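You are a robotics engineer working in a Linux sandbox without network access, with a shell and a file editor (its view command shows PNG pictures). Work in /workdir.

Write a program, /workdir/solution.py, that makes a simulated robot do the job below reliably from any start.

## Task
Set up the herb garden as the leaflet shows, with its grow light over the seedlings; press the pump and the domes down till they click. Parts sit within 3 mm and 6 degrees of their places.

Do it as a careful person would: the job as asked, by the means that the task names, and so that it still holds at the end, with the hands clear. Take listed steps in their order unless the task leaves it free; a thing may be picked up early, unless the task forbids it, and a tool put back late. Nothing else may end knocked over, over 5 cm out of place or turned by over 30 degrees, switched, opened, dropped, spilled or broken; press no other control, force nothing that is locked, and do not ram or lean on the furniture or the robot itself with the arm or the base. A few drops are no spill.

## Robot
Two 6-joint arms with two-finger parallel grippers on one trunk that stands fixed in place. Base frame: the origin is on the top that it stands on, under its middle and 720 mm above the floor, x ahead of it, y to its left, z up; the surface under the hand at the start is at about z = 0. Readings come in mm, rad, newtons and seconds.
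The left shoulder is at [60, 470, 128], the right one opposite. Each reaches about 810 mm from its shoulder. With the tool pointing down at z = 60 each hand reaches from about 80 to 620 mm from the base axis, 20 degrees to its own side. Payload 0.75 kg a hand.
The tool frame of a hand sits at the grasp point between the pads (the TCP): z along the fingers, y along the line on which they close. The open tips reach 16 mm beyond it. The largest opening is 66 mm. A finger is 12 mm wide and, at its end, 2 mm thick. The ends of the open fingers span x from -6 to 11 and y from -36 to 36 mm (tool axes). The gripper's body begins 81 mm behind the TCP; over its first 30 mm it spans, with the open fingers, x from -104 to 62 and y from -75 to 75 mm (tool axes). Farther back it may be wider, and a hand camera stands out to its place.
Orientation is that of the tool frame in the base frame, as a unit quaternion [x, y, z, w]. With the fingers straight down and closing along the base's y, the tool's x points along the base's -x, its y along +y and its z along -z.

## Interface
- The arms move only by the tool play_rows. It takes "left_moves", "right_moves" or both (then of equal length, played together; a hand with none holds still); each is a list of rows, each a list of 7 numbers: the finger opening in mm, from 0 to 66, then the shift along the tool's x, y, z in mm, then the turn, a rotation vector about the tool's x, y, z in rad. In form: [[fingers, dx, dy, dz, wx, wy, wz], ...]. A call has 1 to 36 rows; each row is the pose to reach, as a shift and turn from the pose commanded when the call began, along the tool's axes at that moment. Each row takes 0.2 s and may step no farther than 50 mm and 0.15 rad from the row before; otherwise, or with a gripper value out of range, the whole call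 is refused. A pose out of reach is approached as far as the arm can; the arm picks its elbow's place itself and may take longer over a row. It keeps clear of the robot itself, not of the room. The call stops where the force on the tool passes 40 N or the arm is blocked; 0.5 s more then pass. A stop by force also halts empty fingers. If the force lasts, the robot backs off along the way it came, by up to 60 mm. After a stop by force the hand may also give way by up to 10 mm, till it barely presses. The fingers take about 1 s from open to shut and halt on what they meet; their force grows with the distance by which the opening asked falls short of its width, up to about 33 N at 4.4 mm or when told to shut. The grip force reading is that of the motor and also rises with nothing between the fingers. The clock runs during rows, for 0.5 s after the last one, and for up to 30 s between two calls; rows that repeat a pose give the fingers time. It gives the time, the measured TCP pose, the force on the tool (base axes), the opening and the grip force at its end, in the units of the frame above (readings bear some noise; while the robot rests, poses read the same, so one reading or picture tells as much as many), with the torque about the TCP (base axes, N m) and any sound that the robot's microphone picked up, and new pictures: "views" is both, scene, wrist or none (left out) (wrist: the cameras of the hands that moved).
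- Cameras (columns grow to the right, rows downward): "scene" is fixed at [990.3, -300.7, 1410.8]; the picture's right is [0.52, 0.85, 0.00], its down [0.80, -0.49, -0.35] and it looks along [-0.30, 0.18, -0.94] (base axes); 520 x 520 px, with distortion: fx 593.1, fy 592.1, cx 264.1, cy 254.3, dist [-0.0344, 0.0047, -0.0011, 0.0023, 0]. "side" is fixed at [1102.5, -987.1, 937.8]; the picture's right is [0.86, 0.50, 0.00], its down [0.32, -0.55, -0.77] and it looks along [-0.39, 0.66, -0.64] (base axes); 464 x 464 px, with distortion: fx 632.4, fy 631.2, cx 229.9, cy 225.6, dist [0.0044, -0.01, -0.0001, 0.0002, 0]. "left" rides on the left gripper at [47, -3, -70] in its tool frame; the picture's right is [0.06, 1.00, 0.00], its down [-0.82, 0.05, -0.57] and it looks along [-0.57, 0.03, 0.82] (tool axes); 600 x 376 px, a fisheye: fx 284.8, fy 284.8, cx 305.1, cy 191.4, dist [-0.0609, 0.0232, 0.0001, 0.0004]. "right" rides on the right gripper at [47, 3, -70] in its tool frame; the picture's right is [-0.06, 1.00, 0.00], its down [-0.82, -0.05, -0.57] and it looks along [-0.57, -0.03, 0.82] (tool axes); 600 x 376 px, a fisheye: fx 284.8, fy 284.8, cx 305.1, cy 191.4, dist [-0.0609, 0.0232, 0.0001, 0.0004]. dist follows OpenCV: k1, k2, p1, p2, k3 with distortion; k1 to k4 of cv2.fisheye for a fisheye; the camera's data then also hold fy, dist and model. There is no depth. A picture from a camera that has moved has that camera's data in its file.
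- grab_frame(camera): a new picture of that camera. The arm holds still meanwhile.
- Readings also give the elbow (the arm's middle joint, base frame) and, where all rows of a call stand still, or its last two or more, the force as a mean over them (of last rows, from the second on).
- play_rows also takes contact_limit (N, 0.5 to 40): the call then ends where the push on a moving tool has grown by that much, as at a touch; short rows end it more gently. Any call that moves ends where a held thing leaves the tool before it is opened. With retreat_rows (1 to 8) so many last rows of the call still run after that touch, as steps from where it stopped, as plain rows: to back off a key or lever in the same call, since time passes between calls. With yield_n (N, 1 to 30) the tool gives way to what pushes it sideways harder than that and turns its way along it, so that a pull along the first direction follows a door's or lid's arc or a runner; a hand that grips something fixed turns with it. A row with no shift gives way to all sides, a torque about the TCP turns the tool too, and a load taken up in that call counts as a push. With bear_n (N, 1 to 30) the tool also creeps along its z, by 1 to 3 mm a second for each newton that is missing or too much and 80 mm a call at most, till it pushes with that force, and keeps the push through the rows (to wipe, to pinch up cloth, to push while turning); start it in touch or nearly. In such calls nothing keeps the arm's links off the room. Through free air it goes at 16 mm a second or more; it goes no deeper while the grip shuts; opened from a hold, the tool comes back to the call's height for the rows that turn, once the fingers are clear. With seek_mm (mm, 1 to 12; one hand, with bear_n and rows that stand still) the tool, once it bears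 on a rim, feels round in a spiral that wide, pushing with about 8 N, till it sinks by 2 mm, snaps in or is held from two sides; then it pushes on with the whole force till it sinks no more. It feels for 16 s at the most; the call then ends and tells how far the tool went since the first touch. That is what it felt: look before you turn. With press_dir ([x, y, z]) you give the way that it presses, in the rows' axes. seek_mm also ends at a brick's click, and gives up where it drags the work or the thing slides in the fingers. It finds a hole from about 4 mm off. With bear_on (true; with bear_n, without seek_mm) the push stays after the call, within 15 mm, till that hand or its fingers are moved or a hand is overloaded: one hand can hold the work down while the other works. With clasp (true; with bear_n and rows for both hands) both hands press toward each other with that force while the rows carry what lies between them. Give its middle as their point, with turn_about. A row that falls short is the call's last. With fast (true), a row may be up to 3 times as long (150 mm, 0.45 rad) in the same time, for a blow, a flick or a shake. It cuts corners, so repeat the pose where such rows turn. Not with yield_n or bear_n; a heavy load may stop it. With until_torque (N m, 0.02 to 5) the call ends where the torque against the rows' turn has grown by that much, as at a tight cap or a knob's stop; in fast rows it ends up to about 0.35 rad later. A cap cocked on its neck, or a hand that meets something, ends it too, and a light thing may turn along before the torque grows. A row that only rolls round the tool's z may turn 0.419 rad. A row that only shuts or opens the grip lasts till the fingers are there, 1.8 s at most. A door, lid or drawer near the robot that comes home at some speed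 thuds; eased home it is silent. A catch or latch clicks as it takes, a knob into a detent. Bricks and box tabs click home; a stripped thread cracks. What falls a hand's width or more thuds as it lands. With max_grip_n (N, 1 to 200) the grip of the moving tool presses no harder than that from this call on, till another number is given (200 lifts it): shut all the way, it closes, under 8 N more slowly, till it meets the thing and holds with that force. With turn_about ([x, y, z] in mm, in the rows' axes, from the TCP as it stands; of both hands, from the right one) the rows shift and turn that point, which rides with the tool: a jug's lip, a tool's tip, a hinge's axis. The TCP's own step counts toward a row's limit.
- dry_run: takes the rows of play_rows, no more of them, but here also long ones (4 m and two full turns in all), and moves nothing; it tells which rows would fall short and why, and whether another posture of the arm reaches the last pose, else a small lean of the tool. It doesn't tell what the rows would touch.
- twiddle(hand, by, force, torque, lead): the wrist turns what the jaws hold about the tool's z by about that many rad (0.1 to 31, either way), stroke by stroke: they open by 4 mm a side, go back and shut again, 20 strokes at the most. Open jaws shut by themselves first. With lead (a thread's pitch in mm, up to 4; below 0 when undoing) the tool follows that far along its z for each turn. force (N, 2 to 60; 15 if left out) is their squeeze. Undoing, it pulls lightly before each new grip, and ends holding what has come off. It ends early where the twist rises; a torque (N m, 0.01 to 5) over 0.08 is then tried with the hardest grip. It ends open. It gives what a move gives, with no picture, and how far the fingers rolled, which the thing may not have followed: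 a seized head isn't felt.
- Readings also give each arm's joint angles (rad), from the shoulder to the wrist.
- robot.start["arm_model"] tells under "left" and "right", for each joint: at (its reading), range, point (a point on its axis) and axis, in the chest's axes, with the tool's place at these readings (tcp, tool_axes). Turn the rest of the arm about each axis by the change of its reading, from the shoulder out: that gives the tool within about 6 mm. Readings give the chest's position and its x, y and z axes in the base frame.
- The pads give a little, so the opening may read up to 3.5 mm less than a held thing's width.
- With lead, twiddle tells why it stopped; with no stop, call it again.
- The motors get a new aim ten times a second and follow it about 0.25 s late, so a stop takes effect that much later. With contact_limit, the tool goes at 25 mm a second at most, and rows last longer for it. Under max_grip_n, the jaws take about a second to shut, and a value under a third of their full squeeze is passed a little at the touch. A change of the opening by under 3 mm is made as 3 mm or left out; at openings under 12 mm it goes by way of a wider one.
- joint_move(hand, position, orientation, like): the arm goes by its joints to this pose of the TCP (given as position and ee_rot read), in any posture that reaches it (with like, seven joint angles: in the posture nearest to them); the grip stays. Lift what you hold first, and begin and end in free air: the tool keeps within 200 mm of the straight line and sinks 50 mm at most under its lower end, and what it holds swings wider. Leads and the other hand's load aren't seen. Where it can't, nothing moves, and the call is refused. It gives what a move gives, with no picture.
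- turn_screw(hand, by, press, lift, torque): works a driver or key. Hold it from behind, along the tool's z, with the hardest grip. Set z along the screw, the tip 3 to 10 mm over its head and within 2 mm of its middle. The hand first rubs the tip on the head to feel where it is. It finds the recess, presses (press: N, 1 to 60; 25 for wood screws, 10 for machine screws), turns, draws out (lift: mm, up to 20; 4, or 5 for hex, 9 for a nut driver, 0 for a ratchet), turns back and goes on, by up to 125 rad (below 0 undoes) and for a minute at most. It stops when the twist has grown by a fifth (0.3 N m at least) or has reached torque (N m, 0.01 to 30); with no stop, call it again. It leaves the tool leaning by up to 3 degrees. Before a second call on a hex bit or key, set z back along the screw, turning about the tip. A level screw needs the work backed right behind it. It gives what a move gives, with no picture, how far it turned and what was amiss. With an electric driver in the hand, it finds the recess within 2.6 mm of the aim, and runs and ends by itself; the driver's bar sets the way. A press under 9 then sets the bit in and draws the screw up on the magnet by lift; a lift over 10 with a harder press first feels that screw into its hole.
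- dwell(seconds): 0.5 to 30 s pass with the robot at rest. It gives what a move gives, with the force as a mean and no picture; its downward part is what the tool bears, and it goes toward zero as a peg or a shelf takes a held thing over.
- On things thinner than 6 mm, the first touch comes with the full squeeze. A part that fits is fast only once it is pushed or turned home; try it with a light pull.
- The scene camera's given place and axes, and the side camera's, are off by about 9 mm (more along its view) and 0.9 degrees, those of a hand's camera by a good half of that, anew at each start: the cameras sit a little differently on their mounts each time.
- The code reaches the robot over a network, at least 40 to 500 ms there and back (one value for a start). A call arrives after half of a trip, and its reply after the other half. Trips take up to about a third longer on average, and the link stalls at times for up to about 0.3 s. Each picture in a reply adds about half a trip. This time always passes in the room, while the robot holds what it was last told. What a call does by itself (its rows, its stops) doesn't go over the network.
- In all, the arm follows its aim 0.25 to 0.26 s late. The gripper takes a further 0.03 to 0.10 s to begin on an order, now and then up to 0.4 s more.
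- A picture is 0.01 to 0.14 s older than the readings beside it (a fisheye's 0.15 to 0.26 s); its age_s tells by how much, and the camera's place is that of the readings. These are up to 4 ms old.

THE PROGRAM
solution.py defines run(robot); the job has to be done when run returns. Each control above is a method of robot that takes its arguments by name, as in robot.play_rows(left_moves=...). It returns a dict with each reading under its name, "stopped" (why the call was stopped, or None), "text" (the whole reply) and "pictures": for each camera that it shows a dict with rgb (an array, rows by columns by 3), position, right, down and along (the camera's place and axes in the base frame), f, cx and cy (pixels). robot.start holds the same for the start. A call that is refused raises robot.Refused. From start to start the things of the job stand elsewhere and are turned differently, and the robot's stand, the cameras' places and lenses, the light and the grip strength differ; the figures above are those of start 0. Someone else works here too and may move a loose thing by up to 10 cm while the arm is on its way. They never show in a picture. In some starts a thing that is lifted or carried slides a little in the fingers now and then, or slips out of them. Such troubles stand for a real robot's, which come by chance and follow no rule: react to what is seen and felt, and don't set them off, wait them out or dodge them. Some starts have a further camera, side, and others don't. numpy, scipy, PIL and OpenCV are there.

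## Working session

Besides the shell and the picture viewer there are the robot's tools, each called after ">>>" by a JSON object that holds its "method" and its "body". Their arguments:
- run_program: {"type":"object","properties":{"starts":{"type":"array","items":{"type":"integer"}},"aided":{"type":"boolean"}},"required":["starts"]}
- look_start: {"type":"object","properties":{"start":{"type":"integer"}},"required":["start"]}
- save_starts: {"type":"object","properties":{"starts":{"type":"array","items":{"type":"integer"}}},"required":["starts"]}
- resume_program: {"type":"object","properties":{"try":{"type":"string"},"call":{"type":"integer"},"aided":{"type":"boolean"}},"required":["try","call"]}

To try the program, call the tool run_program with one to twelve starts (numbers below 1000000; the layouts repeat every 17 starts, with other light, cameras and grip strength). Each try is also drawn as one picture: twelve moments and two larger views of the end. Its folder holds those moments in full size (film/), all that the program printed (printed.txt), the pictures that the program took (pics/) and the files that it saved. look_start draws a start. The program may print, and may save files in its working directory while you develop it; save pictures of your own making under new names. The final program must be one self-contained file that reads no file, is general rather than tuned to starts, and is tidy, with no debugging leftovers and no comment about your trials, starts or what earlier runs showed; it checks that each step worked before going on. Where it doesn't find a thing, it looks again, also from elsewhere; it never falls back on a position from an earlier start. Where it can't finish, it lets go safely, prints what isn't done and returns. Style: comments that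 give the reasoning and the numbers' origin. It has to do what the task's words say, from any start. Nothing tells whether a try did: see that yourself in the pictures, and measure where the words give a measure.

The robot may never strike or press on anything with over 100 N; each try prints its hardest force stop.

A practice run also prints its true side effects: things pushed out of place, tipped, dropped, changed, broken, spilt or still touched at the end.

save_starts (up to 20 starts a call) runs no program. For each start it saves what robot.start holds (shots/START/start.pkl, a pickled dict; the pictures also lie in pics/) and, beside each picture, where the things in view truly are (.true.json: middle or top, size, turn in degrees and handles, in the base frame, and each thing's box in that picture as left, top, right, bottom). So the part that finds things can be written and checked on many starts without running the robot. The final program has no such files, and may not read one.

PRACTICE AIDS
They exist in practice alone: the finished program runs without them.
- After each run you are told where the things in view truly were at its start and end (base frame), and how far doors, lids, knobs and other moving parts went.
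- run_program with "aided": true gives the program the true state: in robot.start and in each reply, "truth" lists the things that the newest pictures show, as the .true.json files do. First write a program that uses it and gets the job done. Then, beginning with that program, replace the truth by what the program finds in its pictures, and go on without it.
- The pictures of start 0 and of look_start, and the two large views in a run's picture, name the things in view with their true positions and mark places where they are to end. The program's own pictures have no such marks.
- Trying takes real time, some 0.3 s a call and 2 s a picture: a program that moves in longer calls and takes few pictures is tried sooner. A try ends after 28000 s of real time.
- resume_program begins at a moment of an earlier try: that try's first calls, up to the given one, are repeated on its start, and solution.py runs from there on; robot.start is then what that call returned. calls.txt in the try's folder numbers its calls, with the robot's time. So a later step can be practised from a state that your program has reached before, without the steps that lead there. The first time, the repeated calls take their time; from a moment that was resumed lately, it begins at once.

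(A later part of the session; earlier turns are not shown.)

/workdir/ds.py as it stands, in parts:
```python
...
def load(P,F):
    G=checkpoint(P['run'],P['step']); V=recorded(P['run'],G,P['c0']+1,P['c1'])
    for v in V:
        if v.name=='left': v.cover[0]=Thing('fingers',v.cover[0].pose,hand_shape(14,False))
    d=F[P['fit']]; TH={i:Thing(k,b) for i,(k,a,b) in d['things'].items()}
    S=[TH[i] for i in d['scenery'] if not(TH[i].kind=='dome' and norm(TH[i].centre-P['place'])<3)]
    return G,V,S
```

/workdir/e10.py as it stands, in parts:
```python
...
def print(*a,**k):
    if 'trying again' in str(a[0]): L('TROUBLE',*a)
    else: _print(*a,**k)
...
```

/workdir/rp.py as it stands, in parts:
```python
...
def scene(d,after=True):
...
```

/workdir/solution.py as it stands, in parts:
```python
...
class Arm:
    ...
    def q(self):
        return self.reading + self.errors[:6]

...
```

View /workdir/runs/034_start2052/film.png

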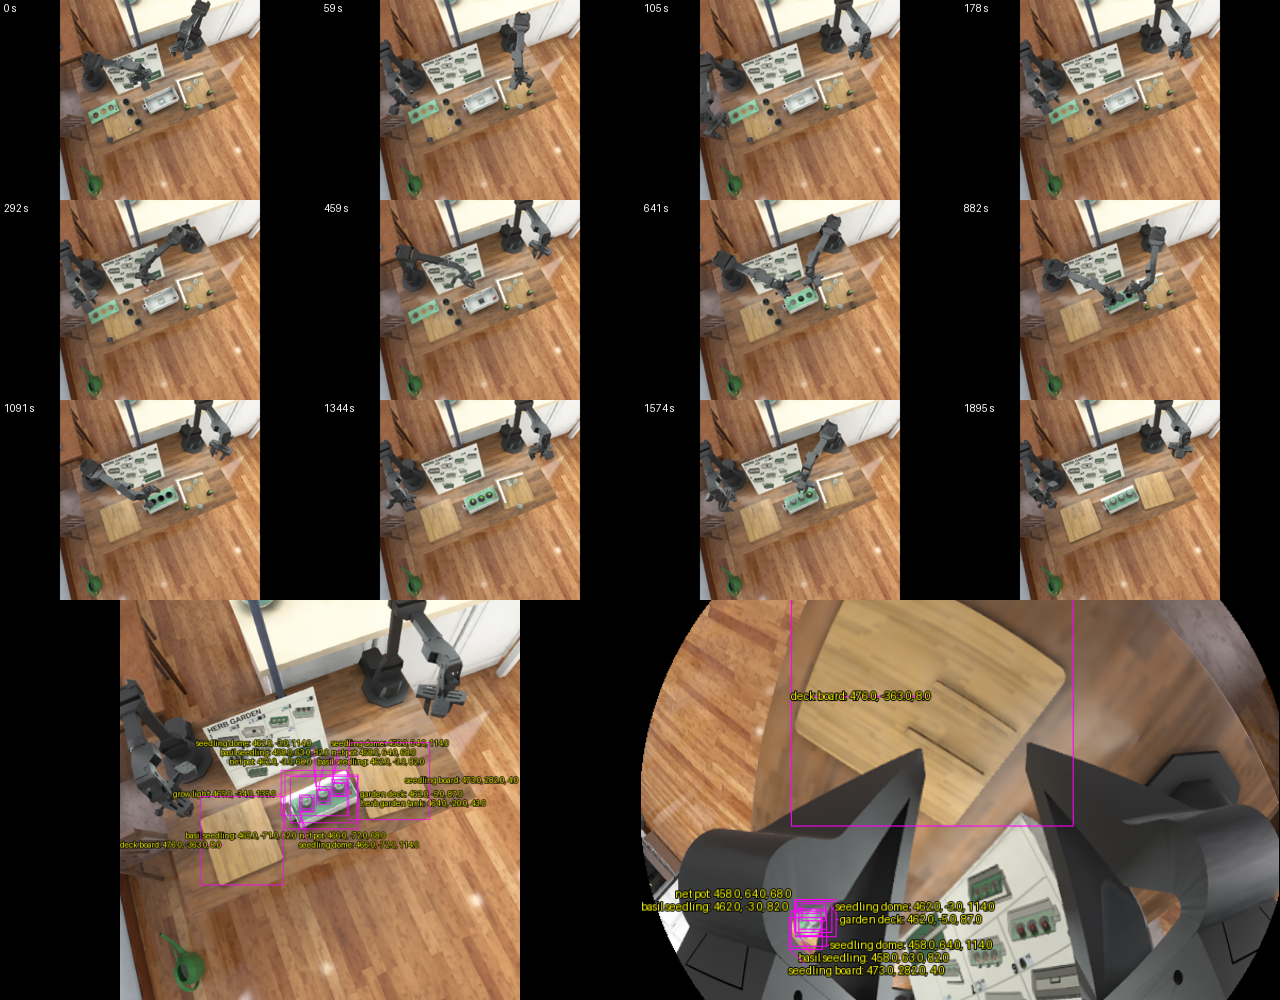

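>>> {"method": "run_program", "body": {"starts": [2056,2057,2058,2059,2060,2061,2062]}}

```text
start 2056: the program ran to its end; ended at 1659 s after 910 calls; force stops 0; side effects: none; picture: runs/035_start2056/film.png
truly, at the start (base frame, mm): herb garden tank middle [501.0, 31.0, 43.0], turned -98.0 degrees; level float middle [605.0, -234.0, 61.0], turned 86.0 degrees; garden deck middle [419.0, -273.0, 26.0], turned 86.0 degrees; net pot middle [529.0, -202.0, 36.0], turned 151.0 degrees; basil seedling middle [620.0, 418.0, 38.0], turned -114.0 degrees; net pot middle [530.0, -280.0, 36.0], turned 86.0 degrees; basil seedling middle [649.0, 492.0, 19.0], turned -64.0 degrees; net pot middle [618.0, -308.0, 36.0], turned 178.0 degrees; basil seedling middle [629.0, 263.0, 38.0], turned -156.0 degrees; grow light middle [445.0, 384.0, 17.0], turned 83.0 degrees; water pump middle [617.0, -383.0, 24.0], turned 75.0 degrees; seedling dome middle [445.0, 336.0, 39.0], turned 83.0 degrees; seedling dome middle [410.0, 415.0, 39.0], turned 83.0 degrees; seedling dome middle [463.0, 483.0, 39.0], turned 83.0 degrees; deck board middle [494.0, -278.0, 8.0], turned 86.0 degrees; seedling board middle [456.0, 383.0, 4.0], turned 83.0 degrees
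truly, at the end (base frame, mm): herb garden tank middle [500.0, 30.0, 43.0], turned -98.0 degrees; level float middle [451.0, -81.0, 59.0], turned 4.0 degrees; garden deck middle [499.0, 16.0, 87.0], turned -98.0 degrees; net pot middle [508.0, 85.0, 68.0], turned 129.0 degrees; basil seedling middle [507.0, 85.0, 82.0], turned -135.0 degrees; net pot middle [500.0, 16.0, 68.0], turned 16.0 degrees; basil seedling middle [492.0, -53.0, 82.0], turned -40.0 degrees; net pot middle [491.0, -53.0, 68.0], turned -150.0 degrees; basil seedling middle [501.0, 16.0, 82.0], turned 168.0 degrees; grow light middle [503.0, 45.0, 135.0], turned -98.0 degrees; water pump middle [499.0, 16.0, 22.0], turned 82.0 degrees; seedling dome middle [491.0, -53.0, 114.0], turned 161.0 degrees; seedling dome middle [500.0, 16.0, 114.0], turned 122.0 degrees; seedling dome middle [508.0, 85.0, 114.0], turned 48.0 degrees; seedling board middle [456.0, 383.0, 4.0], turned 83.0 degrees; deck board middle [494.0, -278.0, 8.0], turned 86.0 degrees
the pot has moved; trying again
the pot was not where it had been; trying again
The herb garden is set up.

start 2057: the program ran to its end; ended at 1498 s after 749 calls; force stops 0; side effects: none; picture: runs/035_start2057/film.png
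truly, at the start (base frame, mm): herb garden tank middle [465.0, -40.0, 43.0], turned 94.0 degrees; level float middle [570.0, -290.0, 61.0], turned 90.0 degrees; garden deck middle [387.0, -341.0, 26.0], turned 90.0 degrees; net pot middle [498.0, -330.0, 36.0], turned -78.0 degrees; basil seedling middle [647.0, 292.0, 19.0], turned -87.0 degrees; net pot middle [633.0, -505.0, 23.0], turned -127.0 degrees; basil seedling middle [543.0, 308.0, 46.0], turned 89.0 degrees; net pot middle [495.0, -522.0, 23.0], turned 164.0 degrees; basil seedling middle [626.0, 424.0, 38.0], turned -1.0 degrees; grow light middle [456.0, 287.0, 17.0], turned 89.0 degrees; water pump middle [576.0, -405.0, 24.0], turned 178.0 degrees; seedling dome middle [461.0, 240.0, 39.0], turned 89.0 degrees; seedling dome middle [612.0, 142.0, 35.0], turned -75.0 degrees; seedling dome middle [465.0, 388.0, 39.0], turned 89.0 degrees; herb garden leaflet middle [157.0, -96.0, 133.0], turned 91.0 degrees; seedling board middle [467.0, 287.0, 4.0], turned 89.0 degrees
truly, at the end (base frame, mm): herb garden tank middle [465.0, -40.0, 43.0], turned 94.0 degrees; level float middle [490.0, 79.0, 59.0], turned 73.0 degrees; garden deck middle [463.0, -26.0, 87.0], turned 94.0 degrees; net pot middle [468.0, -93.0, 68.0], turned -60.0 degrees; basil seedling middle [468.0, -93.0, 82.0], turned 45.0 degrees; net pot middle [464.0, -25.0, 68.0], turned -65.0 degrees; basil seedling middle [465.0, -25.0, 82.0], turned 170.0 degrees; net pot middle [457.0, 43.0, 68.0], turned -28.0 degrees; basil seedling middle [457.0, 41.0, 82.0], turned -38.0 degrees; grow light middle [466.0, -55.0, 135.0], turned 94.0 degrees; water pump middle [464.0, -26.0, 22.0], turned -86.0 degrees; seedling dome middle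 [464.0, -25.0, 114.0], turned -149.0 degrees; seedling dome middle [468.0, -93.0, 114.0], turned -39.0 degrees; seedling dome middle [457.0, 43.0, 114.0], turned 46.0 degrees; deck board middle [462.0, -341.0, 8.0], turned 90.0 degrees; seedling board middle [467.0, 287.0, 4.0], turned 89.0 degrees
the pot was not where it had been; trying again
The herb garden is set up.

start 2058: the program ran to its end; ended at 1594 s after 806 calls; force stops 0; side effects: none; picture: runs/035_start2058/film.png
truly, at the start (base frame, mm): herb garden tank middle [473.0, 49.0, 43.0], turned 89.0 degrees; level float middle [603.0, -256.0, 61.0], turned 83.0 degrees; garden deck middle [415.0, -285.0, 26.0], turned 83.0 degrees; net pot middle [537.0, -367.0, 36.0], turned -37.0 degrees; basil seedling middle [611.0, 226.0, 46.0], turned 54.0 degrees; net pot middle [526.0, -264.0, 36.0], turned -68.0 degrees; basil seedling middle [651.0, 415.0, 19.0], turned 85.0 degrees; net pot middle [621.0, -114.0, 23.0], turned -38.0 degrees; basil seedling middle [550.0, 434.0, 46.0], turned 90.0 degrees; grow light middle [464.0, 339.0, 17.0], turned 90.0 degrees; water pump middle [614.0, -437.0, 22.0], turned 90.0 degrees; seedling dome middle [470.0, 292.0, 39.0], turned 90.0 degrees; seedling dome middle [425.0, 366.0, 39.0], turned 90.0 degrees; seedling dome middle [470.0, 440.0, 39.0], turned 90.0 degrees; seedling board middle [475.0, 340.0, 4.0], turned 90.0 degrees; herb garden leaflet middle [195.0, -5.0, 133.0], turned 95.0 degrees
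truly, at the end (base frame, mm): herb garden tank middle [473.0, 50.0, 43.0], turned 88.0 degrees; level float middle [509.0, 167.0, 59.0], turned -83.0 degrees; garden deck middle [474.0, 63.0, 87.0], turned 89.0 degrees; net pot middle [471.0, -5.0, 68.0], turned 2.0 degrees; basil seedling middle [474.0, 61.0, 82.0], turned 37.0 degrees; net pot middle [474.0, 62.0, 68.0], turned -129.0 degrees; basil seedling middle [471.0, -5.0, 82.0], turned 67.0 degrees; net pot middle [474.0, 131.0, 68.0], turned -135.0 degrees; basil seedling middle [474.0, 131.0, 82.0], turned 39.0 degrees; grow light middle [472.0, 35.0, 135.0], turned 88.0 degrees; water pump middle [473.0, 64.0, 22.0], turned 88.0 degrees; seedling dome middle [471.0, -5.0, 114.0], turned 179.0 degrees; seedling dome middle [474.0, 62.0, 114.0], turned 66.0 degrees; seedling dome middle [474.0, 131.0, 114.0], turned 47.0 degrees; seedling board middle [475.0, 340.0, 4.0], turned 90.0 degrees; deck board middle [490.0, -293.0, 8.0], turned 83.0 degrees
The herb garden is set up.

start 2059: the program ran to its end; ended at 1448 s after 820 calls; force stops 0; side effects: none; picture: runs/035_start2059/film.png
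truly, at the start (base frame, mm): herb garden tank middle [501.0, -32.0, 43.0], turned 86.0 degrees; level float middle [614.0, -308.0, 61.0], turned 82.0 degrees; garden deck middle [414.0, -390.0, 25.0], turned -91.0 degrees; net pot middle [529.0, -376.0, 36.0], turned -6.0 degrees; basil seedling middle [583.0, 276.0, 46.0], turned 85.0 degrees; net pot middle [543.0, -283.0, 36.0], turned -111.0 degrees; basil seedling middle [611.0, 217.0, 38.0], turned 42.0 degrees; net pot middle [617.0, -527.0, 23.0], turned -178.0 degrees; basil seedling middle [616.0, 433.0, 38.0], turned -110.0 degrees; grow light middle [445.0, 281.0, 17.0], turned 83.0 degrees; water pump middle [523.0, -202.0, 20.0], turned -7.0 degrees; seedling dome middle [446.0, 233.0, 39.0], turned 83.0 degrees; seedling dome middle [409.0, 312.0, 39.0], turned 83.0 degrees; seedling dome middle [463.0, 380.0, 39.0], turned 83.0 degrees; seedling board middle [456.0, 280.0, 4.0], turned 83.0 degrees; herb garden leaflet middle [195.0, -126.0, 133.0], turned 80.0 degrees
truly, at the end (base frame, mm): herb garden tank middle [502.0, -31.0, 43.0], turned 86.0 degrees; level float middle [543.0, 84.0, 59.0], turned 123.0 degrees; garden deck middle [503.0, -16.0, 87.0], turned 86.0 degrees; net pot middle [497.0, -83.0, 68.0], turned 50.0 degrees; basil seedling middle [502.0, -16.0, 82.0], turned -23.0 degrees; net pot middle [502.0, -17.0, 68.0], turned -84.0 degrees; basil seedling middle [497.0, -83.0, 82.0], turned -9.0 degrees; net pot middle [509.0, 51.0, 68.0], turned -56.0 degrees; basil seedling middle [509.0, 52.0, 82.0], turned -152.0 degrees; grow light middle [502.0, -45.0, 135.0], turned 86.0 degrees; water pump middle [503.0, -17.0, 22.0], turned -94.0 degrees; seedling dome middle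 [497.0, -83.0, 114.0], turned -11.0 degrees; seedling dome middle [502.0, -17.0, 114.0], turned -105.0 degrees; seedling dome middle [509.0, 51.0, 114.0], turned -162.0 degrees; deck board middle [500.0, -343.0, 8.0], turned 82.0 degrees; seedling board middle [456.0, 280.0, 4.0], turned 83.0 degrees
The herb garden is set up.

start 2060: the program ran to its end; ended at 1708 s after 819 calls; force stops 0; side effects: none; picture: runs/035_start2060/film.png
truly, at the start (base frame, mm): herb garden tank middle [486.0, 102.0, 43.0], turned 98.0 degrees; level float middle [596.0, -182.0, 61.0], turned 87.0 degrees; garden deck middle [411.0, -224.0, 26.0], turned 87.0 degrees; net pot middle [605.0, -360.0, 36.0], turned -49.0 degrees; basil seedling middle [645.0, 325.0, 19.0], turned -90.0 degrees; net pot middle [517.0, -304.0, 36.0], turned 41.0 degrees; basil seedling middle [546.0, 429.0, 46.0], turned 88.0 degrees; net pot middle [586.0, -127.0, 36.0], turned -172.0 degrees; basil seedling middle [599.0, 393.0, 46.0], turned 180.0 degrees; grow light middle [460.0, 409.0, 17.0], turned 88.0 degrees; water pump middle [507.0, -176.0, 24.0], turned 111.0 degrees; seedling dome middle [464.0, 362.0, 39.0], turned 88.0 degrees; seedling dome middle [422.0, 437.0, 39.0], turned 88.0 degrees; seedling dome middle [469.0, 510.0, 39.0], turned 88.0 degrees; seedling board middle [471.0, 409.0, 4.0], turned 88.0 degrees; deck board middle [486.0, -228.0, 8.0], turned 87.0 degrees
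truly, at the end (base frame, mm): herb garden tank middle [485.0, 103.0, 43.0], turned 98.0 degrees; level float middle [501.0, 224.0, 59.0], turned -158.0 degrees; garden deck middle [484.0, 117.0, 87.0], turned 98.0 degrees; net pot middle [495.0, 49.0, 68.0], turned -58.0 degrees; basil seedling middle [496.0, 47.0, 82.0], turned -75.0 degrees; net pot middle [484.0, 115.0, 68.0], turned -174.0 degrees; basil seedling middle [475.0, 185.0, 82.0], turned -122.0 degrees; net pot middle [475.0, 184.0, 68.0], turned 155.0 degrees; basil seedling middle [484.0, 115.0, 82.0], turned 146.0 degrees; grow light middle [488.0, 89.0, 135.0], turned 98.0 degrees; water pump middle [484.0, 117.0, 22.0], turned 98.0 degrees; seedling dome middle [495.0, 49.0, 114.0], turned 72.0 degrees; seedling dome middle [484.0, 115.0, 114.0], turned 67.0 degrees; seedling dome middle [475.0, 184.0, 114.0], turned 27.0 degrees; seedling board middle [471.0, 409.0, 4.0], turned 88.0 degrees; deck board middle [486.0, -228.0, 8.0], turned 87.0 degrees
The herb garden is set up.

start 2061: the program ran to its end; ended at 1495 s after 868 calls; force stops 0; side effects: none; picture: runs/035_start2061/film.png
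truly, at the start (base frame, mm): herb garden tank middle [476.0, 80.0, 43.0], turned 93.0 degrees; level float middle [571.0, -187.0, 61.0], turned 95.0 degrees; garden deck middle [413.0, -371.0, 20.0], turned -83.0 degrees; net pot middle [574.0, -364.0, 36.0], turned 36.0 degrees; basil seedling middle [590.0, 496.0, 46.0], turned -84.0 degrees; net pot middle [430.0, -152.0, 36.0], turned -17.0 degrees; basil seedling middle [293.0, 337.0, 19.0], turned 103.0 degrees; net pot middle [508.0, -122.0, 36.0], turned -79.0 degrees; basil seedling middle [611.0, 411.0, 46.0], turned -142.0 degrees; grow light middle [462.0, 397.0, 17.0], turned 101.0 degrees; water pump middle [579.0, -287.0, 24.0], turned 95.0 degrees; seedling dome middle [477.0, 351.0, 39.0], turned 101.0 degrees; seedling dome middle [419.0, 415.0, 39.0], turned 101.0 degrees; seedling dome middle [449.0, 496.0, 39.0], turned 101.0 degrees; herb garden leaflet middle [176.0, -28.0, 133.0], turned 89.0 degrees; seedling board middle [473.0, 399.0, 4.0], turned 101.0 degrees
truly, at the end (base frame, mm): herb garden tank middle [476.0, 80.0, 43.0], turned 93.0 degrees; level float middle [503.0, 199.0, 59.0], turned -6.0 degrees; garden deck middle [475.0, 96.0, 87.0], turned 93.0 degrees; net pot middle [479.0, 30.0, 68.0], turned 111.0 degrees; basil seedling middle [471.0, 166.0, 82.0], turned 63.0 degrees; net pot middle [474.0, 96.0, 68.0], turned -92.0 degrees; basil seedling middle [478.0, 31.0, 82.0], turned -81.0 degrees; net pot middle [471.0, 166.0, 68.0], turned 147.0 degrees; basil seedling middle [472.0, 95.0, 82.0], turned -170.0 degrees; grow light middle [477.0, 66.0, 135.0], turned 93.0 degrees; water pump middle [475.0, 94.0, 22.0], turned 93.0 degrees; seedling dome middle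 [479.0, 30.0, 114.0], turned -169.0 degrees; seedling dome middle [474.0, 96.0, 114.0], turned 75.0 degrees; seedling dome middle [471.0, 166.0, 114.0], turned 102.0 degrees; seedling board middle [473.0, 399.0, 4.0], turned 101.0 degrees; deck board middle [467.0, -246.0, 8.0], turned 95.0 degrees
The herb garden is set up.

start 2062: the program ran to its end; ended at 1498 s after 862 calls; force stops 0; side effects: none; picture: runs/035_start2062/film.png
truly, at the start (base frame, mm): herb garden tank middle [479.0, 87.0, 43.0], turned 80.0 degrees; level float middle [592.0, -191.0, 61.0], turned 89.0 degrees; garden deck middle [408.0, -237.0, 26.0], turned 89.0 degrees; net pot middle [565.0, -432.0, 23.0], turned 14.0 degrees; basil seedling middle [626.0, 282.0, 38.0], turned -52.0 degrees; net pot middle [519.0, -239.0, 36.0], turned 89.0 degrees; basil seedling middle [650.0, 419.0, 19.0], turned 66.0 degrees; net pot middle [650.0, -59.0, 23.0], turned -66.0 degrees; basil seedling middle [608.0, 532.0, 46.0], turned -85.0 degrees; grow light middle [452.0, 421.0, 17.0], turned 86.0 degrees; water pump middle [612.0, -265.0, 24.0], turned -30.0 degrees; seedling dome middle [454.0, 373.0, 39.0], turned 86.0 degrees; seedling dome middle [415.0, 450.0, 39.0], turned 86.0 degrees; seedling dome middle [465.0, 521.0, 39.0], turned 86.0 degrees; herb garden leaflet middle [190.0, 24.0, 133.0], turned 98.0 degrees; deck board middle [483.0, -238.0, 8.0], turned 89.0 degrees
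truly, at the end (base frame, mm): herb garden tank middle [479.0, 87.0, 43.0], turned 80.0 degrees; level float middle [533.0, 197.0, 59.0], turned 138.0 degrees; garden deck middle [481.0, 101.0, 87.0], turned 80.0 degrees; net pot middle [480.0, 101.0, 68.0], turned -155.0 degrees; basil seedling middle [481.0, 100.0, 82.0], turned -78.0 degrees; net pot middle [468.0, 35.0, 68.0], turned 132.0 degrees; basil seedling middle [468.0, 35.0, 82.0], turned -54.0 degrees; net pot middle [492.0, 168.0, 68.0], turned 65.0 degrees; basil seedling middle [494.0, 169.0, 82.0], turned -123.0 degrees; grow light middle [476.0, 73.0, 135.0], turned 80.0 degrees; water pump middle [481.0, 101.0, 22.0], turned -100.0 degrees; seedling dome middle [468.0, 35.0, 114.0], turned 180.0 degrees; seedling dome middle [480.0, 101.0, 114.0], turned 59.0 degrees; seedling dome middle [492.0, 168.0, 114.0], turned 59.0 degrees; seedling board middle [463.0, 421.0, 4.0], turned 86.0 degrees; deck board middle [483.0, -238.0, 8.0], turned 89.0 degrees
The herb garden is set up.
```

```bash
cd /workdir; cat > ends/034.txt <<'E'
2049 tank 462 -27 87; float 503 88; deck 463 -12 86; pot 467 56; seed 463 -13; pot 460 -80; seed 459 -80; pot 462 -12; seed 466 56; light 461 -41 87; pump 463 -13 86; dome 460 -80; dome 462 -12; dome 467 56
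2050 tank 510 66 95; float 534 185; deck 508 81 95; pot 502 150; seed 513 15; pot 507 82; seed 508 81; pot 513 14; seed 503 150; light 512 52 95; pump 509 80 95; dome 513 14; dome 507 82; dome 502 150
2051 tank 501 18 96; float 522 138; deck 500 33 96; pot 492 101; seed 505 -37; pot 505 -36; seed 502 33; pot 501 33; seed 492 101; light 502 4 96; pump 499 32 -84; dome 501 33; dome 505 -36; dome 492 101
2052 tank 464 -20 93; float 491 99; deck 462 -5 93; pot 466 -72; seed 462 -3; pot 462 -3; seed 465 -71; pot 458 64; seed 458 63; light 465 -34 93; pump 463 -6 93; dome 466 -72; dome 458 64; dome 462 -3
2053 tank 497 37 93; float 524 155; deck 496 51 93; pot 492 119; seed 500 -19; pot 496 51; seed 492 119; pot 500 -18; seed 495 52; light 498 22 93; pump 496 50 -87; dome 500 -18; dome 496 51; dome 492 119
2054 tank 491 68 92; float 521 186; deck 491 82 92; pot 492 13; seed 490 14; pot 488 151; seed 491 81; pot 490 81; seed 487 152; light 492 54 92; pump 491 82 -88; dome 492 14; dome 490 81; dome 488 151
2055 tank 493 -21 101; float 502 101; deck 491 -6 101; pot 504 -72; seed 506 -72; pot 477 60; seed 490 -7; pot 491 -7; seed 477 59; light 496 -35 101; pump 491 -7 -79; dome 504 -72; dome 491 -7; dome 477 60
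2056 tank 500 30 -98; float 451 -81; deck 499 16 -98; pot 508 85; seed 507 85; pot 500 16; seed 492 -53; pot 491 -53; seed 501 16; light 503 45 -98; pump 499 16 82; dome 491 -53; dome 500 16; dome 508 85
2057 tank 465 -40 94; float 490 79; deck 463 -26 94; pot 468 -93; seed 468 -93; pot 464 -25; seed 465 -25; pot 457 43; seed 457 41; light 466 -55 94; pump 464 -26 -86; dome 464 -25; dome 468 -93; dome 457 43
2058 tank 473 50 88; float 509 167; deck 474 63 89; pot 471 -5; seed 474 61; pot 474 62; seed 471 -5; pot 474 131; seed 474 131; light 472 35 88; pump 473 64 88; dome 471 -5; dome 474 62; dome 474 131
2059 tank 502 -31 86; float 543 84; deck 503 -16 86; pot 497 -83; seed 502 -16; pot 502 -17; seed 497 -83; pot 509 51; seed 509 52; light 502 -45 86; pump 503 -17 -94; dome 497 -83; dome 502 -17; dome 509 51
2060 tank 485 103 98; float 501 224; deck 484 117 98; pot 495 49; seed 496 47; pot 484 115; seed 475 185; pot 475 184; seed 484 115; light 488 89 98; pump 484 117 98; dome 495 49; dome 484 115; dome 475 184
2061 tank 476 80 93; float 503 199; deck 475 96 93; pot 479 30; seed 471 166; pot 474 96; seed 478 31; pot 471 166; seed 472 95; light 477 66 93; pump 475 94 93; dome 479 30; dome 474 96; dome 471 166
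2062 tank 479 87 80; float 533 197; deck 481 101 80; pot 480 101; seed 481 100; pot 468 35; seed 468 35; pot 492 168; seed 494 169; light 476 73 80; pump 481 101 -100; dome 468 35; dome 480 101; dome 492 168
E
python3 - <<'E'
import numpy as np
n=np.linalg.norm
for line in open('/workdir/ends/034.txt'):
    s,rest=line.split(' ',1)
    P=[(w.split()[0],np.array([float(v) for v in w.split()[1:]])) for w in rest.split(';')]
    g=lambda k:[v for m,v in P if m==k]
    t=g('tank')[0]; a=np.radians(t[2]); u=np.array([np.cos(a),np.sin(a)]); v=np.array([-u[1],u[0]]); c=t[:2]+14*u
    d=g('deck')[0]; ad=np.radians(d[2]); ud=np.array([np.cos(ad),np.sin(ad)])
    near=lambda p,Q:min(n(p[:2]-q[:2]) for q in Q)
    host=dict(deck=n(d[:2]-c),pump=n(g('pump')[0][:2]-c),float=n(g('float')[0]-(c+102.8*u-32.9*v)),light=n(g('light')[0][:2]-(c-28.5*u)),
      pot=max(near(p,[d[:2]+x*ud for x in(-68,0,68)]) for p in g('pot')),seed=max(near(p,g('pot')) for p in g('seed')),dome=max(near(p,g('pot')) for p in g('dome')))
    tk={k:max(near(p,[c+x*u for x in(-68,0,68)]) for p in g(k)) for k in('pot','seed','dome')}
    print(s,'own seat:',' '.join(f'{k} {x:.1f}' for k,x in host.items()),'| from tank:',' '.join(f'{k} {x:.1f}' for k,x in tk.items()))
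E
./py - <<'E'
from PIL import Image
import glob
fs=sorted(glob.glob('runs/03[45]_start*/film.png'))
W=Image.new('RGB',(5*320,3*320))
for i,f in enumerate(fs):
    last=sorted(glob.glob(f.replace('film.png','film/*')))
    if i==0: print(last)
    im=Image.open([x for x in last if 'end' not in x][-1]).convert('RGB'); W.paste(im.resize((320,320)),(i%5*320,i//5*320))
W.save('/tmp/m.png')
E
cmp solution.py runs/035_start2062/solution.py && cmp solution.py runs/034_start2049/solution.py && echo same
```

```text
2049 own seat: deck 1.1 pump 0.3 float 2.0 light 0.5 pot 1.8 seed 1.4 dome 0.0 | from tank: pot 1.3 seed 1.1 dome 1.3
2050 own seat: deck 1.3 pump 0.2 float 1.4 light 0.9 pot 1.4 seed 1.4 dome 0.0 | from tank: pot 2.7 seed 3.3 dome 2.7
2051 own seat: deck 1.2 pump 0.5 float 0.6 light 0.7 pot 2.5 seed 1.0 dome 0.0 | from tank: pot 1.8 seed 2.7 dome 1.8
2052 own seat: deck 1.6 pump 0.3 float 0.7 light 0.5 pot 2.0 seed 1.4 dome 0.0 | from tank: pot 3.3 seed 3.4 dome 3.3
2053 own seat: deck 0.3 pump 1.0 float 0.4 light 0.6 pot 1.2 seed 1.4 dome 0.0 | from tank: pot 1.1 seed 2.1 dome 1.1
2054 own seat: deck 0.5 pump 0.5 float 1.2 light 0.7 pot 1.7 seed 2.2 dome 1.0 | from tank: pot 1.4 seed 2.9 dome 1.1
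2055 own seat: deck 1.4 pump 0.7 float 1.5 light 0.3 pot 1.3 seed 2.0 dome 0.0 | from tank: pot 2.1 seed 3.4 dome 2.1
2056 own seat: deck 1.0 pump 1.0 float 0.2 light 1.2 pot 2.2 seed 1.0 dome 0.0 | from tank: pot 3.0 seed 3.9 dome 3.0
2057 own seat: deck 1.0 pump 0.0 float 0.4 light 0.5 pot 1.7 seed 2.0 dome 0.0 | from tank: pot 2.6 seed 2.4 dome 2.6
2058 own seat: deck 1.1 pump 0.5 float 1.7 light 0.7 pot 1.8 seed 1.0 dome 0.0 | from tank: pot 2.1 seed 3.0 dome 2.1
2059 own seat: deck 1.0 pump 0.0 float 0.8 light 1.1 pot 1.5 seed 1.0 dome 0.0 | from tank: pot 2.2 seed 2.2 dome 2.2
2060 own seat: deck 1.0 pump 1.0 float 0.8 light 1.0 pot 2.0 seed 2.2 dome 0.0 | from tank: pot 2.5 seed 4.3 dome 2.5
2061 own seat: deck 2.0 pump 0.3 float 0.7 light 0.5 pot 2.1 seed 2.2 dome 0.0 | from tank: pot 4.2 seed 5.0 dome 4.2
2062 own seat: deck 0.5 pump 0.5 float 1.5 light 0.6 pot 1.5 seed 2.2 dome 0.0 | from tank: pot 2.0 seed 2.0 dome 2.0
['runs/034_start2049/film/00_0s.png', 'runs/034_start2049/film/01_51s.png', 'runs/034_start2049/film/02_91s.png', 'runs/034_start2049/film/03_154s.png', 'runs/034_start2049/film/04_254s.png', 'runs/034_start2049/film/05_396s.png', 'runs/034_start2049/film/06_547s.png', 'runs/034_start2049/film/07_753s.png', 'runs/034_start2049/film/08_939s.png', 'runs/034_start2049/film/09_1164s.png', 'runs/034_start2049/film/10_1360s.png', 'runs/034_start2049/film/11_1643s.png']
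same
```

```bash
cd /workdir && sed -n 1,45p solution.py; grep -n -i "open(\|pickle\|imwrite\|truth\|debug\|TODO\|trial\|start [0-9]\|earlier run\|os\.\|environ\|print(" solution.py
```

```text
"""Set up the herb garden as its leaflet shows.

Units are mm, radians and newtons; poses are 4 x 4 matrices in the base frame.
"""
import contextlib
import functools
import itertools
import re
import types

import cv2
import numpy as np
from scipy.spatial import ConvexHull
from scipy.spatial.transform import Rotation

DEG = np.pi / 180
X, Y, Z = np.eye(3)


class Trouble(Exception):
    """A step did not work out; the text says which."""


class Stopped(Trouble):
    """The robot ended a move early."""


class Unreachable(Trouble):
    """A pose is beyond the arm."""


class Misfit(Trouble):
    """A part doesn't go in as it is held."""


class Lost(Trouble):
    """A thing is nowhere to be seen."""


# What ends a step but not the job; a picture that shows too little can also upset the arithmetic.
MISHAPS = (Trouble, ArithmeticError, LookupError, ValueError, cv2.error)


# ---------------------------------------------------------------- geometry

2497:                print(f"{trouble}; trying again")
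2534:        print("Stopped:", trouble)
2536:    print("Not put in: " + ", ".join(gardener.undone()) if gardener.undone() else "The herb garden is set up.")
```

View /tmp/m.png

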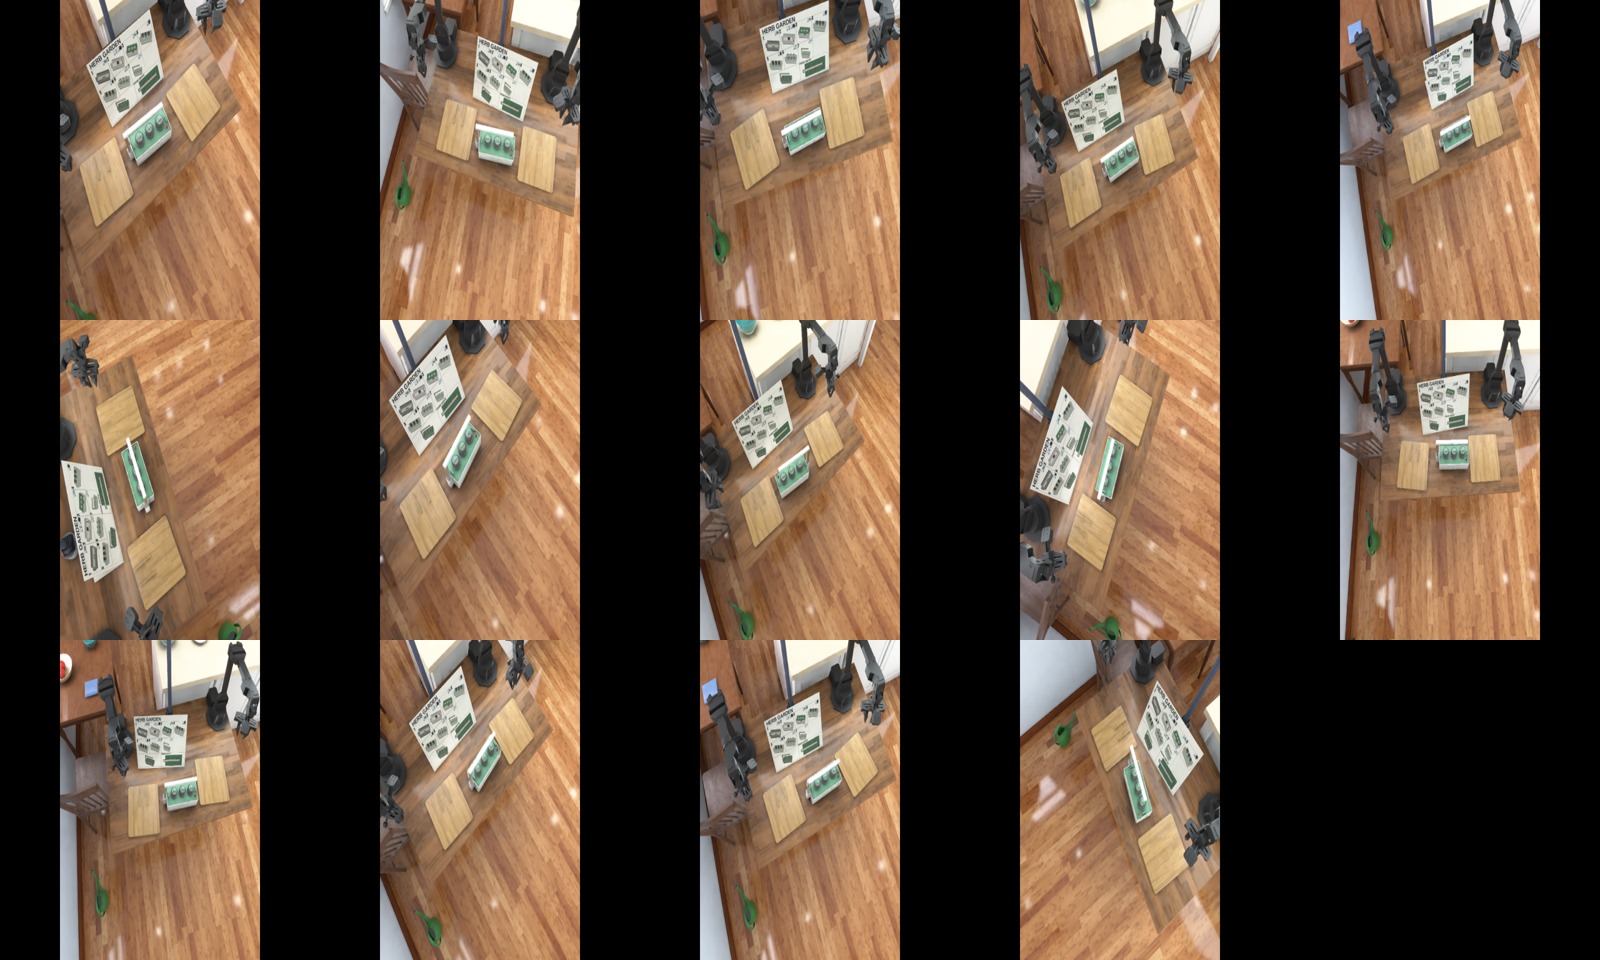

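```bash
cd /workdir && cat > /tmp/bias.py <<'E'
import numpy as np,sys
n=np.linalg.norm
np.set_printoptions(precision=2,suppress=True)
for files in (['024'],['026','027'],['034']):
  D=[];PO=[];SE=[];TOT=[];PT=[]
  for f in files:
    for line in open(f'/workdir/ends/{f}.txt'):
        s,rest=line.split(' ',1)
        P=[(w.split()[0],np.array([float(v) for v in w.split()[1:]])) for w in rest.split(';')]
        g=lambda k:[v for m,v in P if m==k]
        t=g('tank')[0]; a=np.radians(t[2]); u=np.array([np.cos(a),np.sin(a)])
        c=(t[:2]+14*u+g('pump')[0][:2])/2          # the pump sits tight in the middle: a second reading of the same point
        d=g('deck')[0][:2]; D.append(d-c); row=[]
        for x in sorted((-68,0,68),key=lambda x:x*u[1]):
            p=min(g('pot'),key=lambda p:n(p-c-x*u)); q=min(g('seed'),key=lambda q:n(q-p)); row.append((p-d-x*u,q-p,q-c-x*u,p-c-x*u))
        PO.append([r[0] for r in row]); SE.append([r[1] for r in row]); TOT.append([r[2] for r in row]); PT.append([r[3] for r in row])
  D,PO,SE,TOT,PT=map(np.array,(D,PO,SE,TOT,PT))
  print(files,len(D)); print(' deck mean',D.mean(0),'sd',D.std(0))
  for nm,A in(('pot-deck',PO),('seed-pot',SE),('pot-tank',PT),('seed-tank',TOT)): print(' ',nm,'mean by hole (right,mid,left)',A.mean(0).round(1).tolist(),'sd',A.reshape(-1,2).std(0))
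  print('  max seed',n(TOT,axis=2).max(1).round(1)); print('  corr deck/pot',[np.corrcoef(np.repeat(D[:,k],3),PO[...,k].ravel())[0,1].round(2) for k in(0,1)],'pot/seed',[np.corrcoef(PT[...,k].ravel(),SE[...,k].ravel())[0,1].round(2) for k in(0,1)])
E
python3 /tmp/bias.py; python3 - <<'E'
import json,glob
f=sorted(glob.glob('/workdir/shots/0/pics/*scene.true.json'))[0]
print(json.dumps(json.load(open(f)))[:1800])
E
```

```text
['024'] 7
 deck mean [-0.1   0.02] sd [0.44 0.92]
  pot-deck mean by hole (right,mid,left) [[-0.6, 0.1], [0.1, 0.7], [-1.1, 0.6]] sd [1.   0.73]
  seed-pot mean by hole (right,mid,left) [[-0.7, -0.4], [0.1, -0.4], [0.1, 0.0]] sd [0.94 0.7 ]
  pot-tank mean by hole (right,mid,left) [[-0.7, 0.1], [0.0, 0.7], [-1.2, 0.6]] sd [1.01 1.13]
  seed-tank mean by hole (right,mid,left) [[-1.5, -0.3], [0.2, 0.3], [-1.0, 0.6]] sd [1.32 1.26]
  max seed [2.3 2.4 1.3 2.3 3.6 3.3 3.3]
  corr deck/pot [np.float64(-0.2), np.float64(-0.07)] pot/seed [np.float64(-0.08), np.float64(-0.12)]
['026', '027'] 14
 deck mean [0.24 0.08] sd [0.62 0.84]
  pot-deck mean by hole (right,mid,left) [[-0.4, 0.1], [-0.3, -0.4], [-0.2, 0.2]] sd [0.86 1.02]
  seed-pot mean by hole (right,mid,left) [[0.0, -0.7], [0.2, 0.4], [0.4, -0.4]] sd [0.8  0.82]
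  pot-tank mean by hole (right,mid,left) [[-0.1, 0.1], [-0.0, -0.3], [0.0, 0.3]] sd [1.06 1.2 ]
  seed-tank mean by hole (right,mid,left) [[-0.1, -0.6], [0.2, 0.0], [0.5, -0.1]] sd [1.2  1.27]
  max seed [2.  2.7 2.5 1.7 1.4 2.3 3.  2.7 0.9 2.1 2.8 3.2 2.5 2.4]
  corr deck/pot [np.float64(0.01), np.float64(-0.18)] pot/seed [np.float64(-0.19), np.float64(-0.25)]
['034'] 14
 deck mean [-0.03  0.56] sd [0.59 0.72]
  pot-deck mean by hole (right,mid,left) [[-0.2, 0.1], [-0.2, -0.1], [-0.5, 0.5]] sd [0.91 1.  ]
  seed-pot mean by hole (right,mid,left) [[-0.1, 0.0], [0.2, -0.2], [0.0, 0.0]] sd [0.9 0.8]
  pot-tank mean by hole (right,mid,left) [[-0.2, 0.6], [-0.2, 0.4], [-0.5, 1.1]] sd [1.07 1.4 ]
  seed-tank mean by hole (right,mid,left) [[-0.3, 0.6], [-0.0, 0.2], [-0.5, 1.1]] sd [1.47 1.68]
  max seed [1.2 3.3 2.9 3.4 1.9 3.1 3.  3.4 2.4 3.1 2.2 4.  5.  1.8]
  corr deck/pot [np.float64(-0.03), np.float64(0.3)] pot/seed [np.float64(0.11), np.float64(0.09)]
{"time_s": 0.0, "things": [{"name": "herb garden tank", "centre": [465.0, -40.0, 43.0], "size": [278.0, 115.0, 85.0], "yaw": 94.0, "tilt": 0, "foot_top_z": [0.0, 85.0], "box": [192, 183, 300, 282]}, {"name": "level float", "centre": [570.0, -290.0, 61.0], "size": [21.0, 21.0, 105.0], "yaw": 90.0, "tilt": 0, "foot_top_z": [8.0, 113.0], "box": [168, 311, 180, 328]}, {"name": "garden deck", "centre": [387.0, -341.0, 26.0], "size": [241.0, 107.0, 22.0], "yaw": 90.0, "tilt": 0, "foot_top_z": [15.0, 37.0], "box": [70, 232, 176, 314]}, {"name": "net pot", "centre": [498.0, -330.0, 36.0], "size": [56.0, 53.0, 55.0], "yaw": -78.0, "tilt": 0, "foot_top_z": [8.0, 63.0], "box": [133, 291, 156, 315]}, {"name": "basil seedling", "centre": [647.0, 292.0, 19.0], "size": [39.0, 39.0, 75.0], "yaw": -87.0, "tilt": 80, "foot_top_z": [-13.0, 51.0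], "box": [378, 220, 403, 248]}, {"name": "net pot", "centre": [633.0, -505.0, 23.0], "size": [56.0, 53.0, 55.0], "yaw": -127.0, "tilt": 76, "foot_top_z": [-21.0, 66.0], "box": [91, 377, 117, 408]}, {"name": "basil seedling", "centre": [543.0, 308.0, 46.0], "size": [39.0, 39.0, 75.0], "yaw": 89.0, "tilt": 0, "foot_top_z": [8.0, 83.0], "box": [366, 184, 383, 206]}, {"name": "net pot", "centre": [495.0, -522.0, 23.0], "size": [56.0, 53.0, 55.0], "yaw": 164.0, "tilt": 76, "foot_top_z": [-21.0, 66.0], "box": [60, 335, 88, 358]}, {"name": "basil seedling", "centre": [626.0, 424.0, 38.0], "size": [39.0, 39.0, 75.0], "yaw": -1.0, "tilt": 0, "foot_top_z": [0.0, 75.0], "box": [420, 189, 439, 211]}, {"name": "grow light", "centre": [456.0, 287.0, 17.0], "size": [237.0, 18.0, 212.0], "yaw": 89.0, "tilt": 90, "foot_top_z": [8.0, 26.0], "box": [289, 129, 365, 232]}, {"name": "water pump", "centre": [576.0, -405.0, 24.0], "size": [40.0, 30.0, 31.0], "yaw": 178.0,
```

View /workdir/start0/pics/000_scene.png

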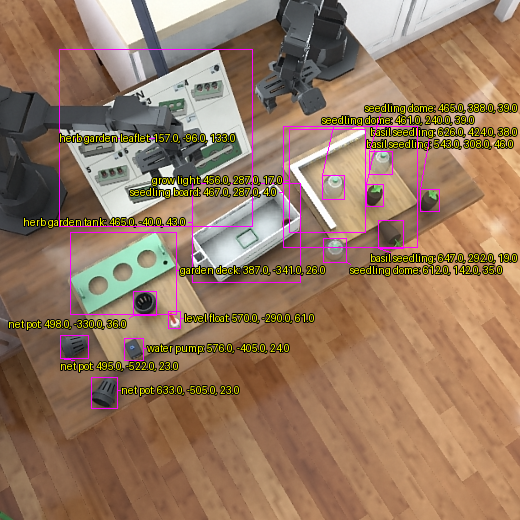

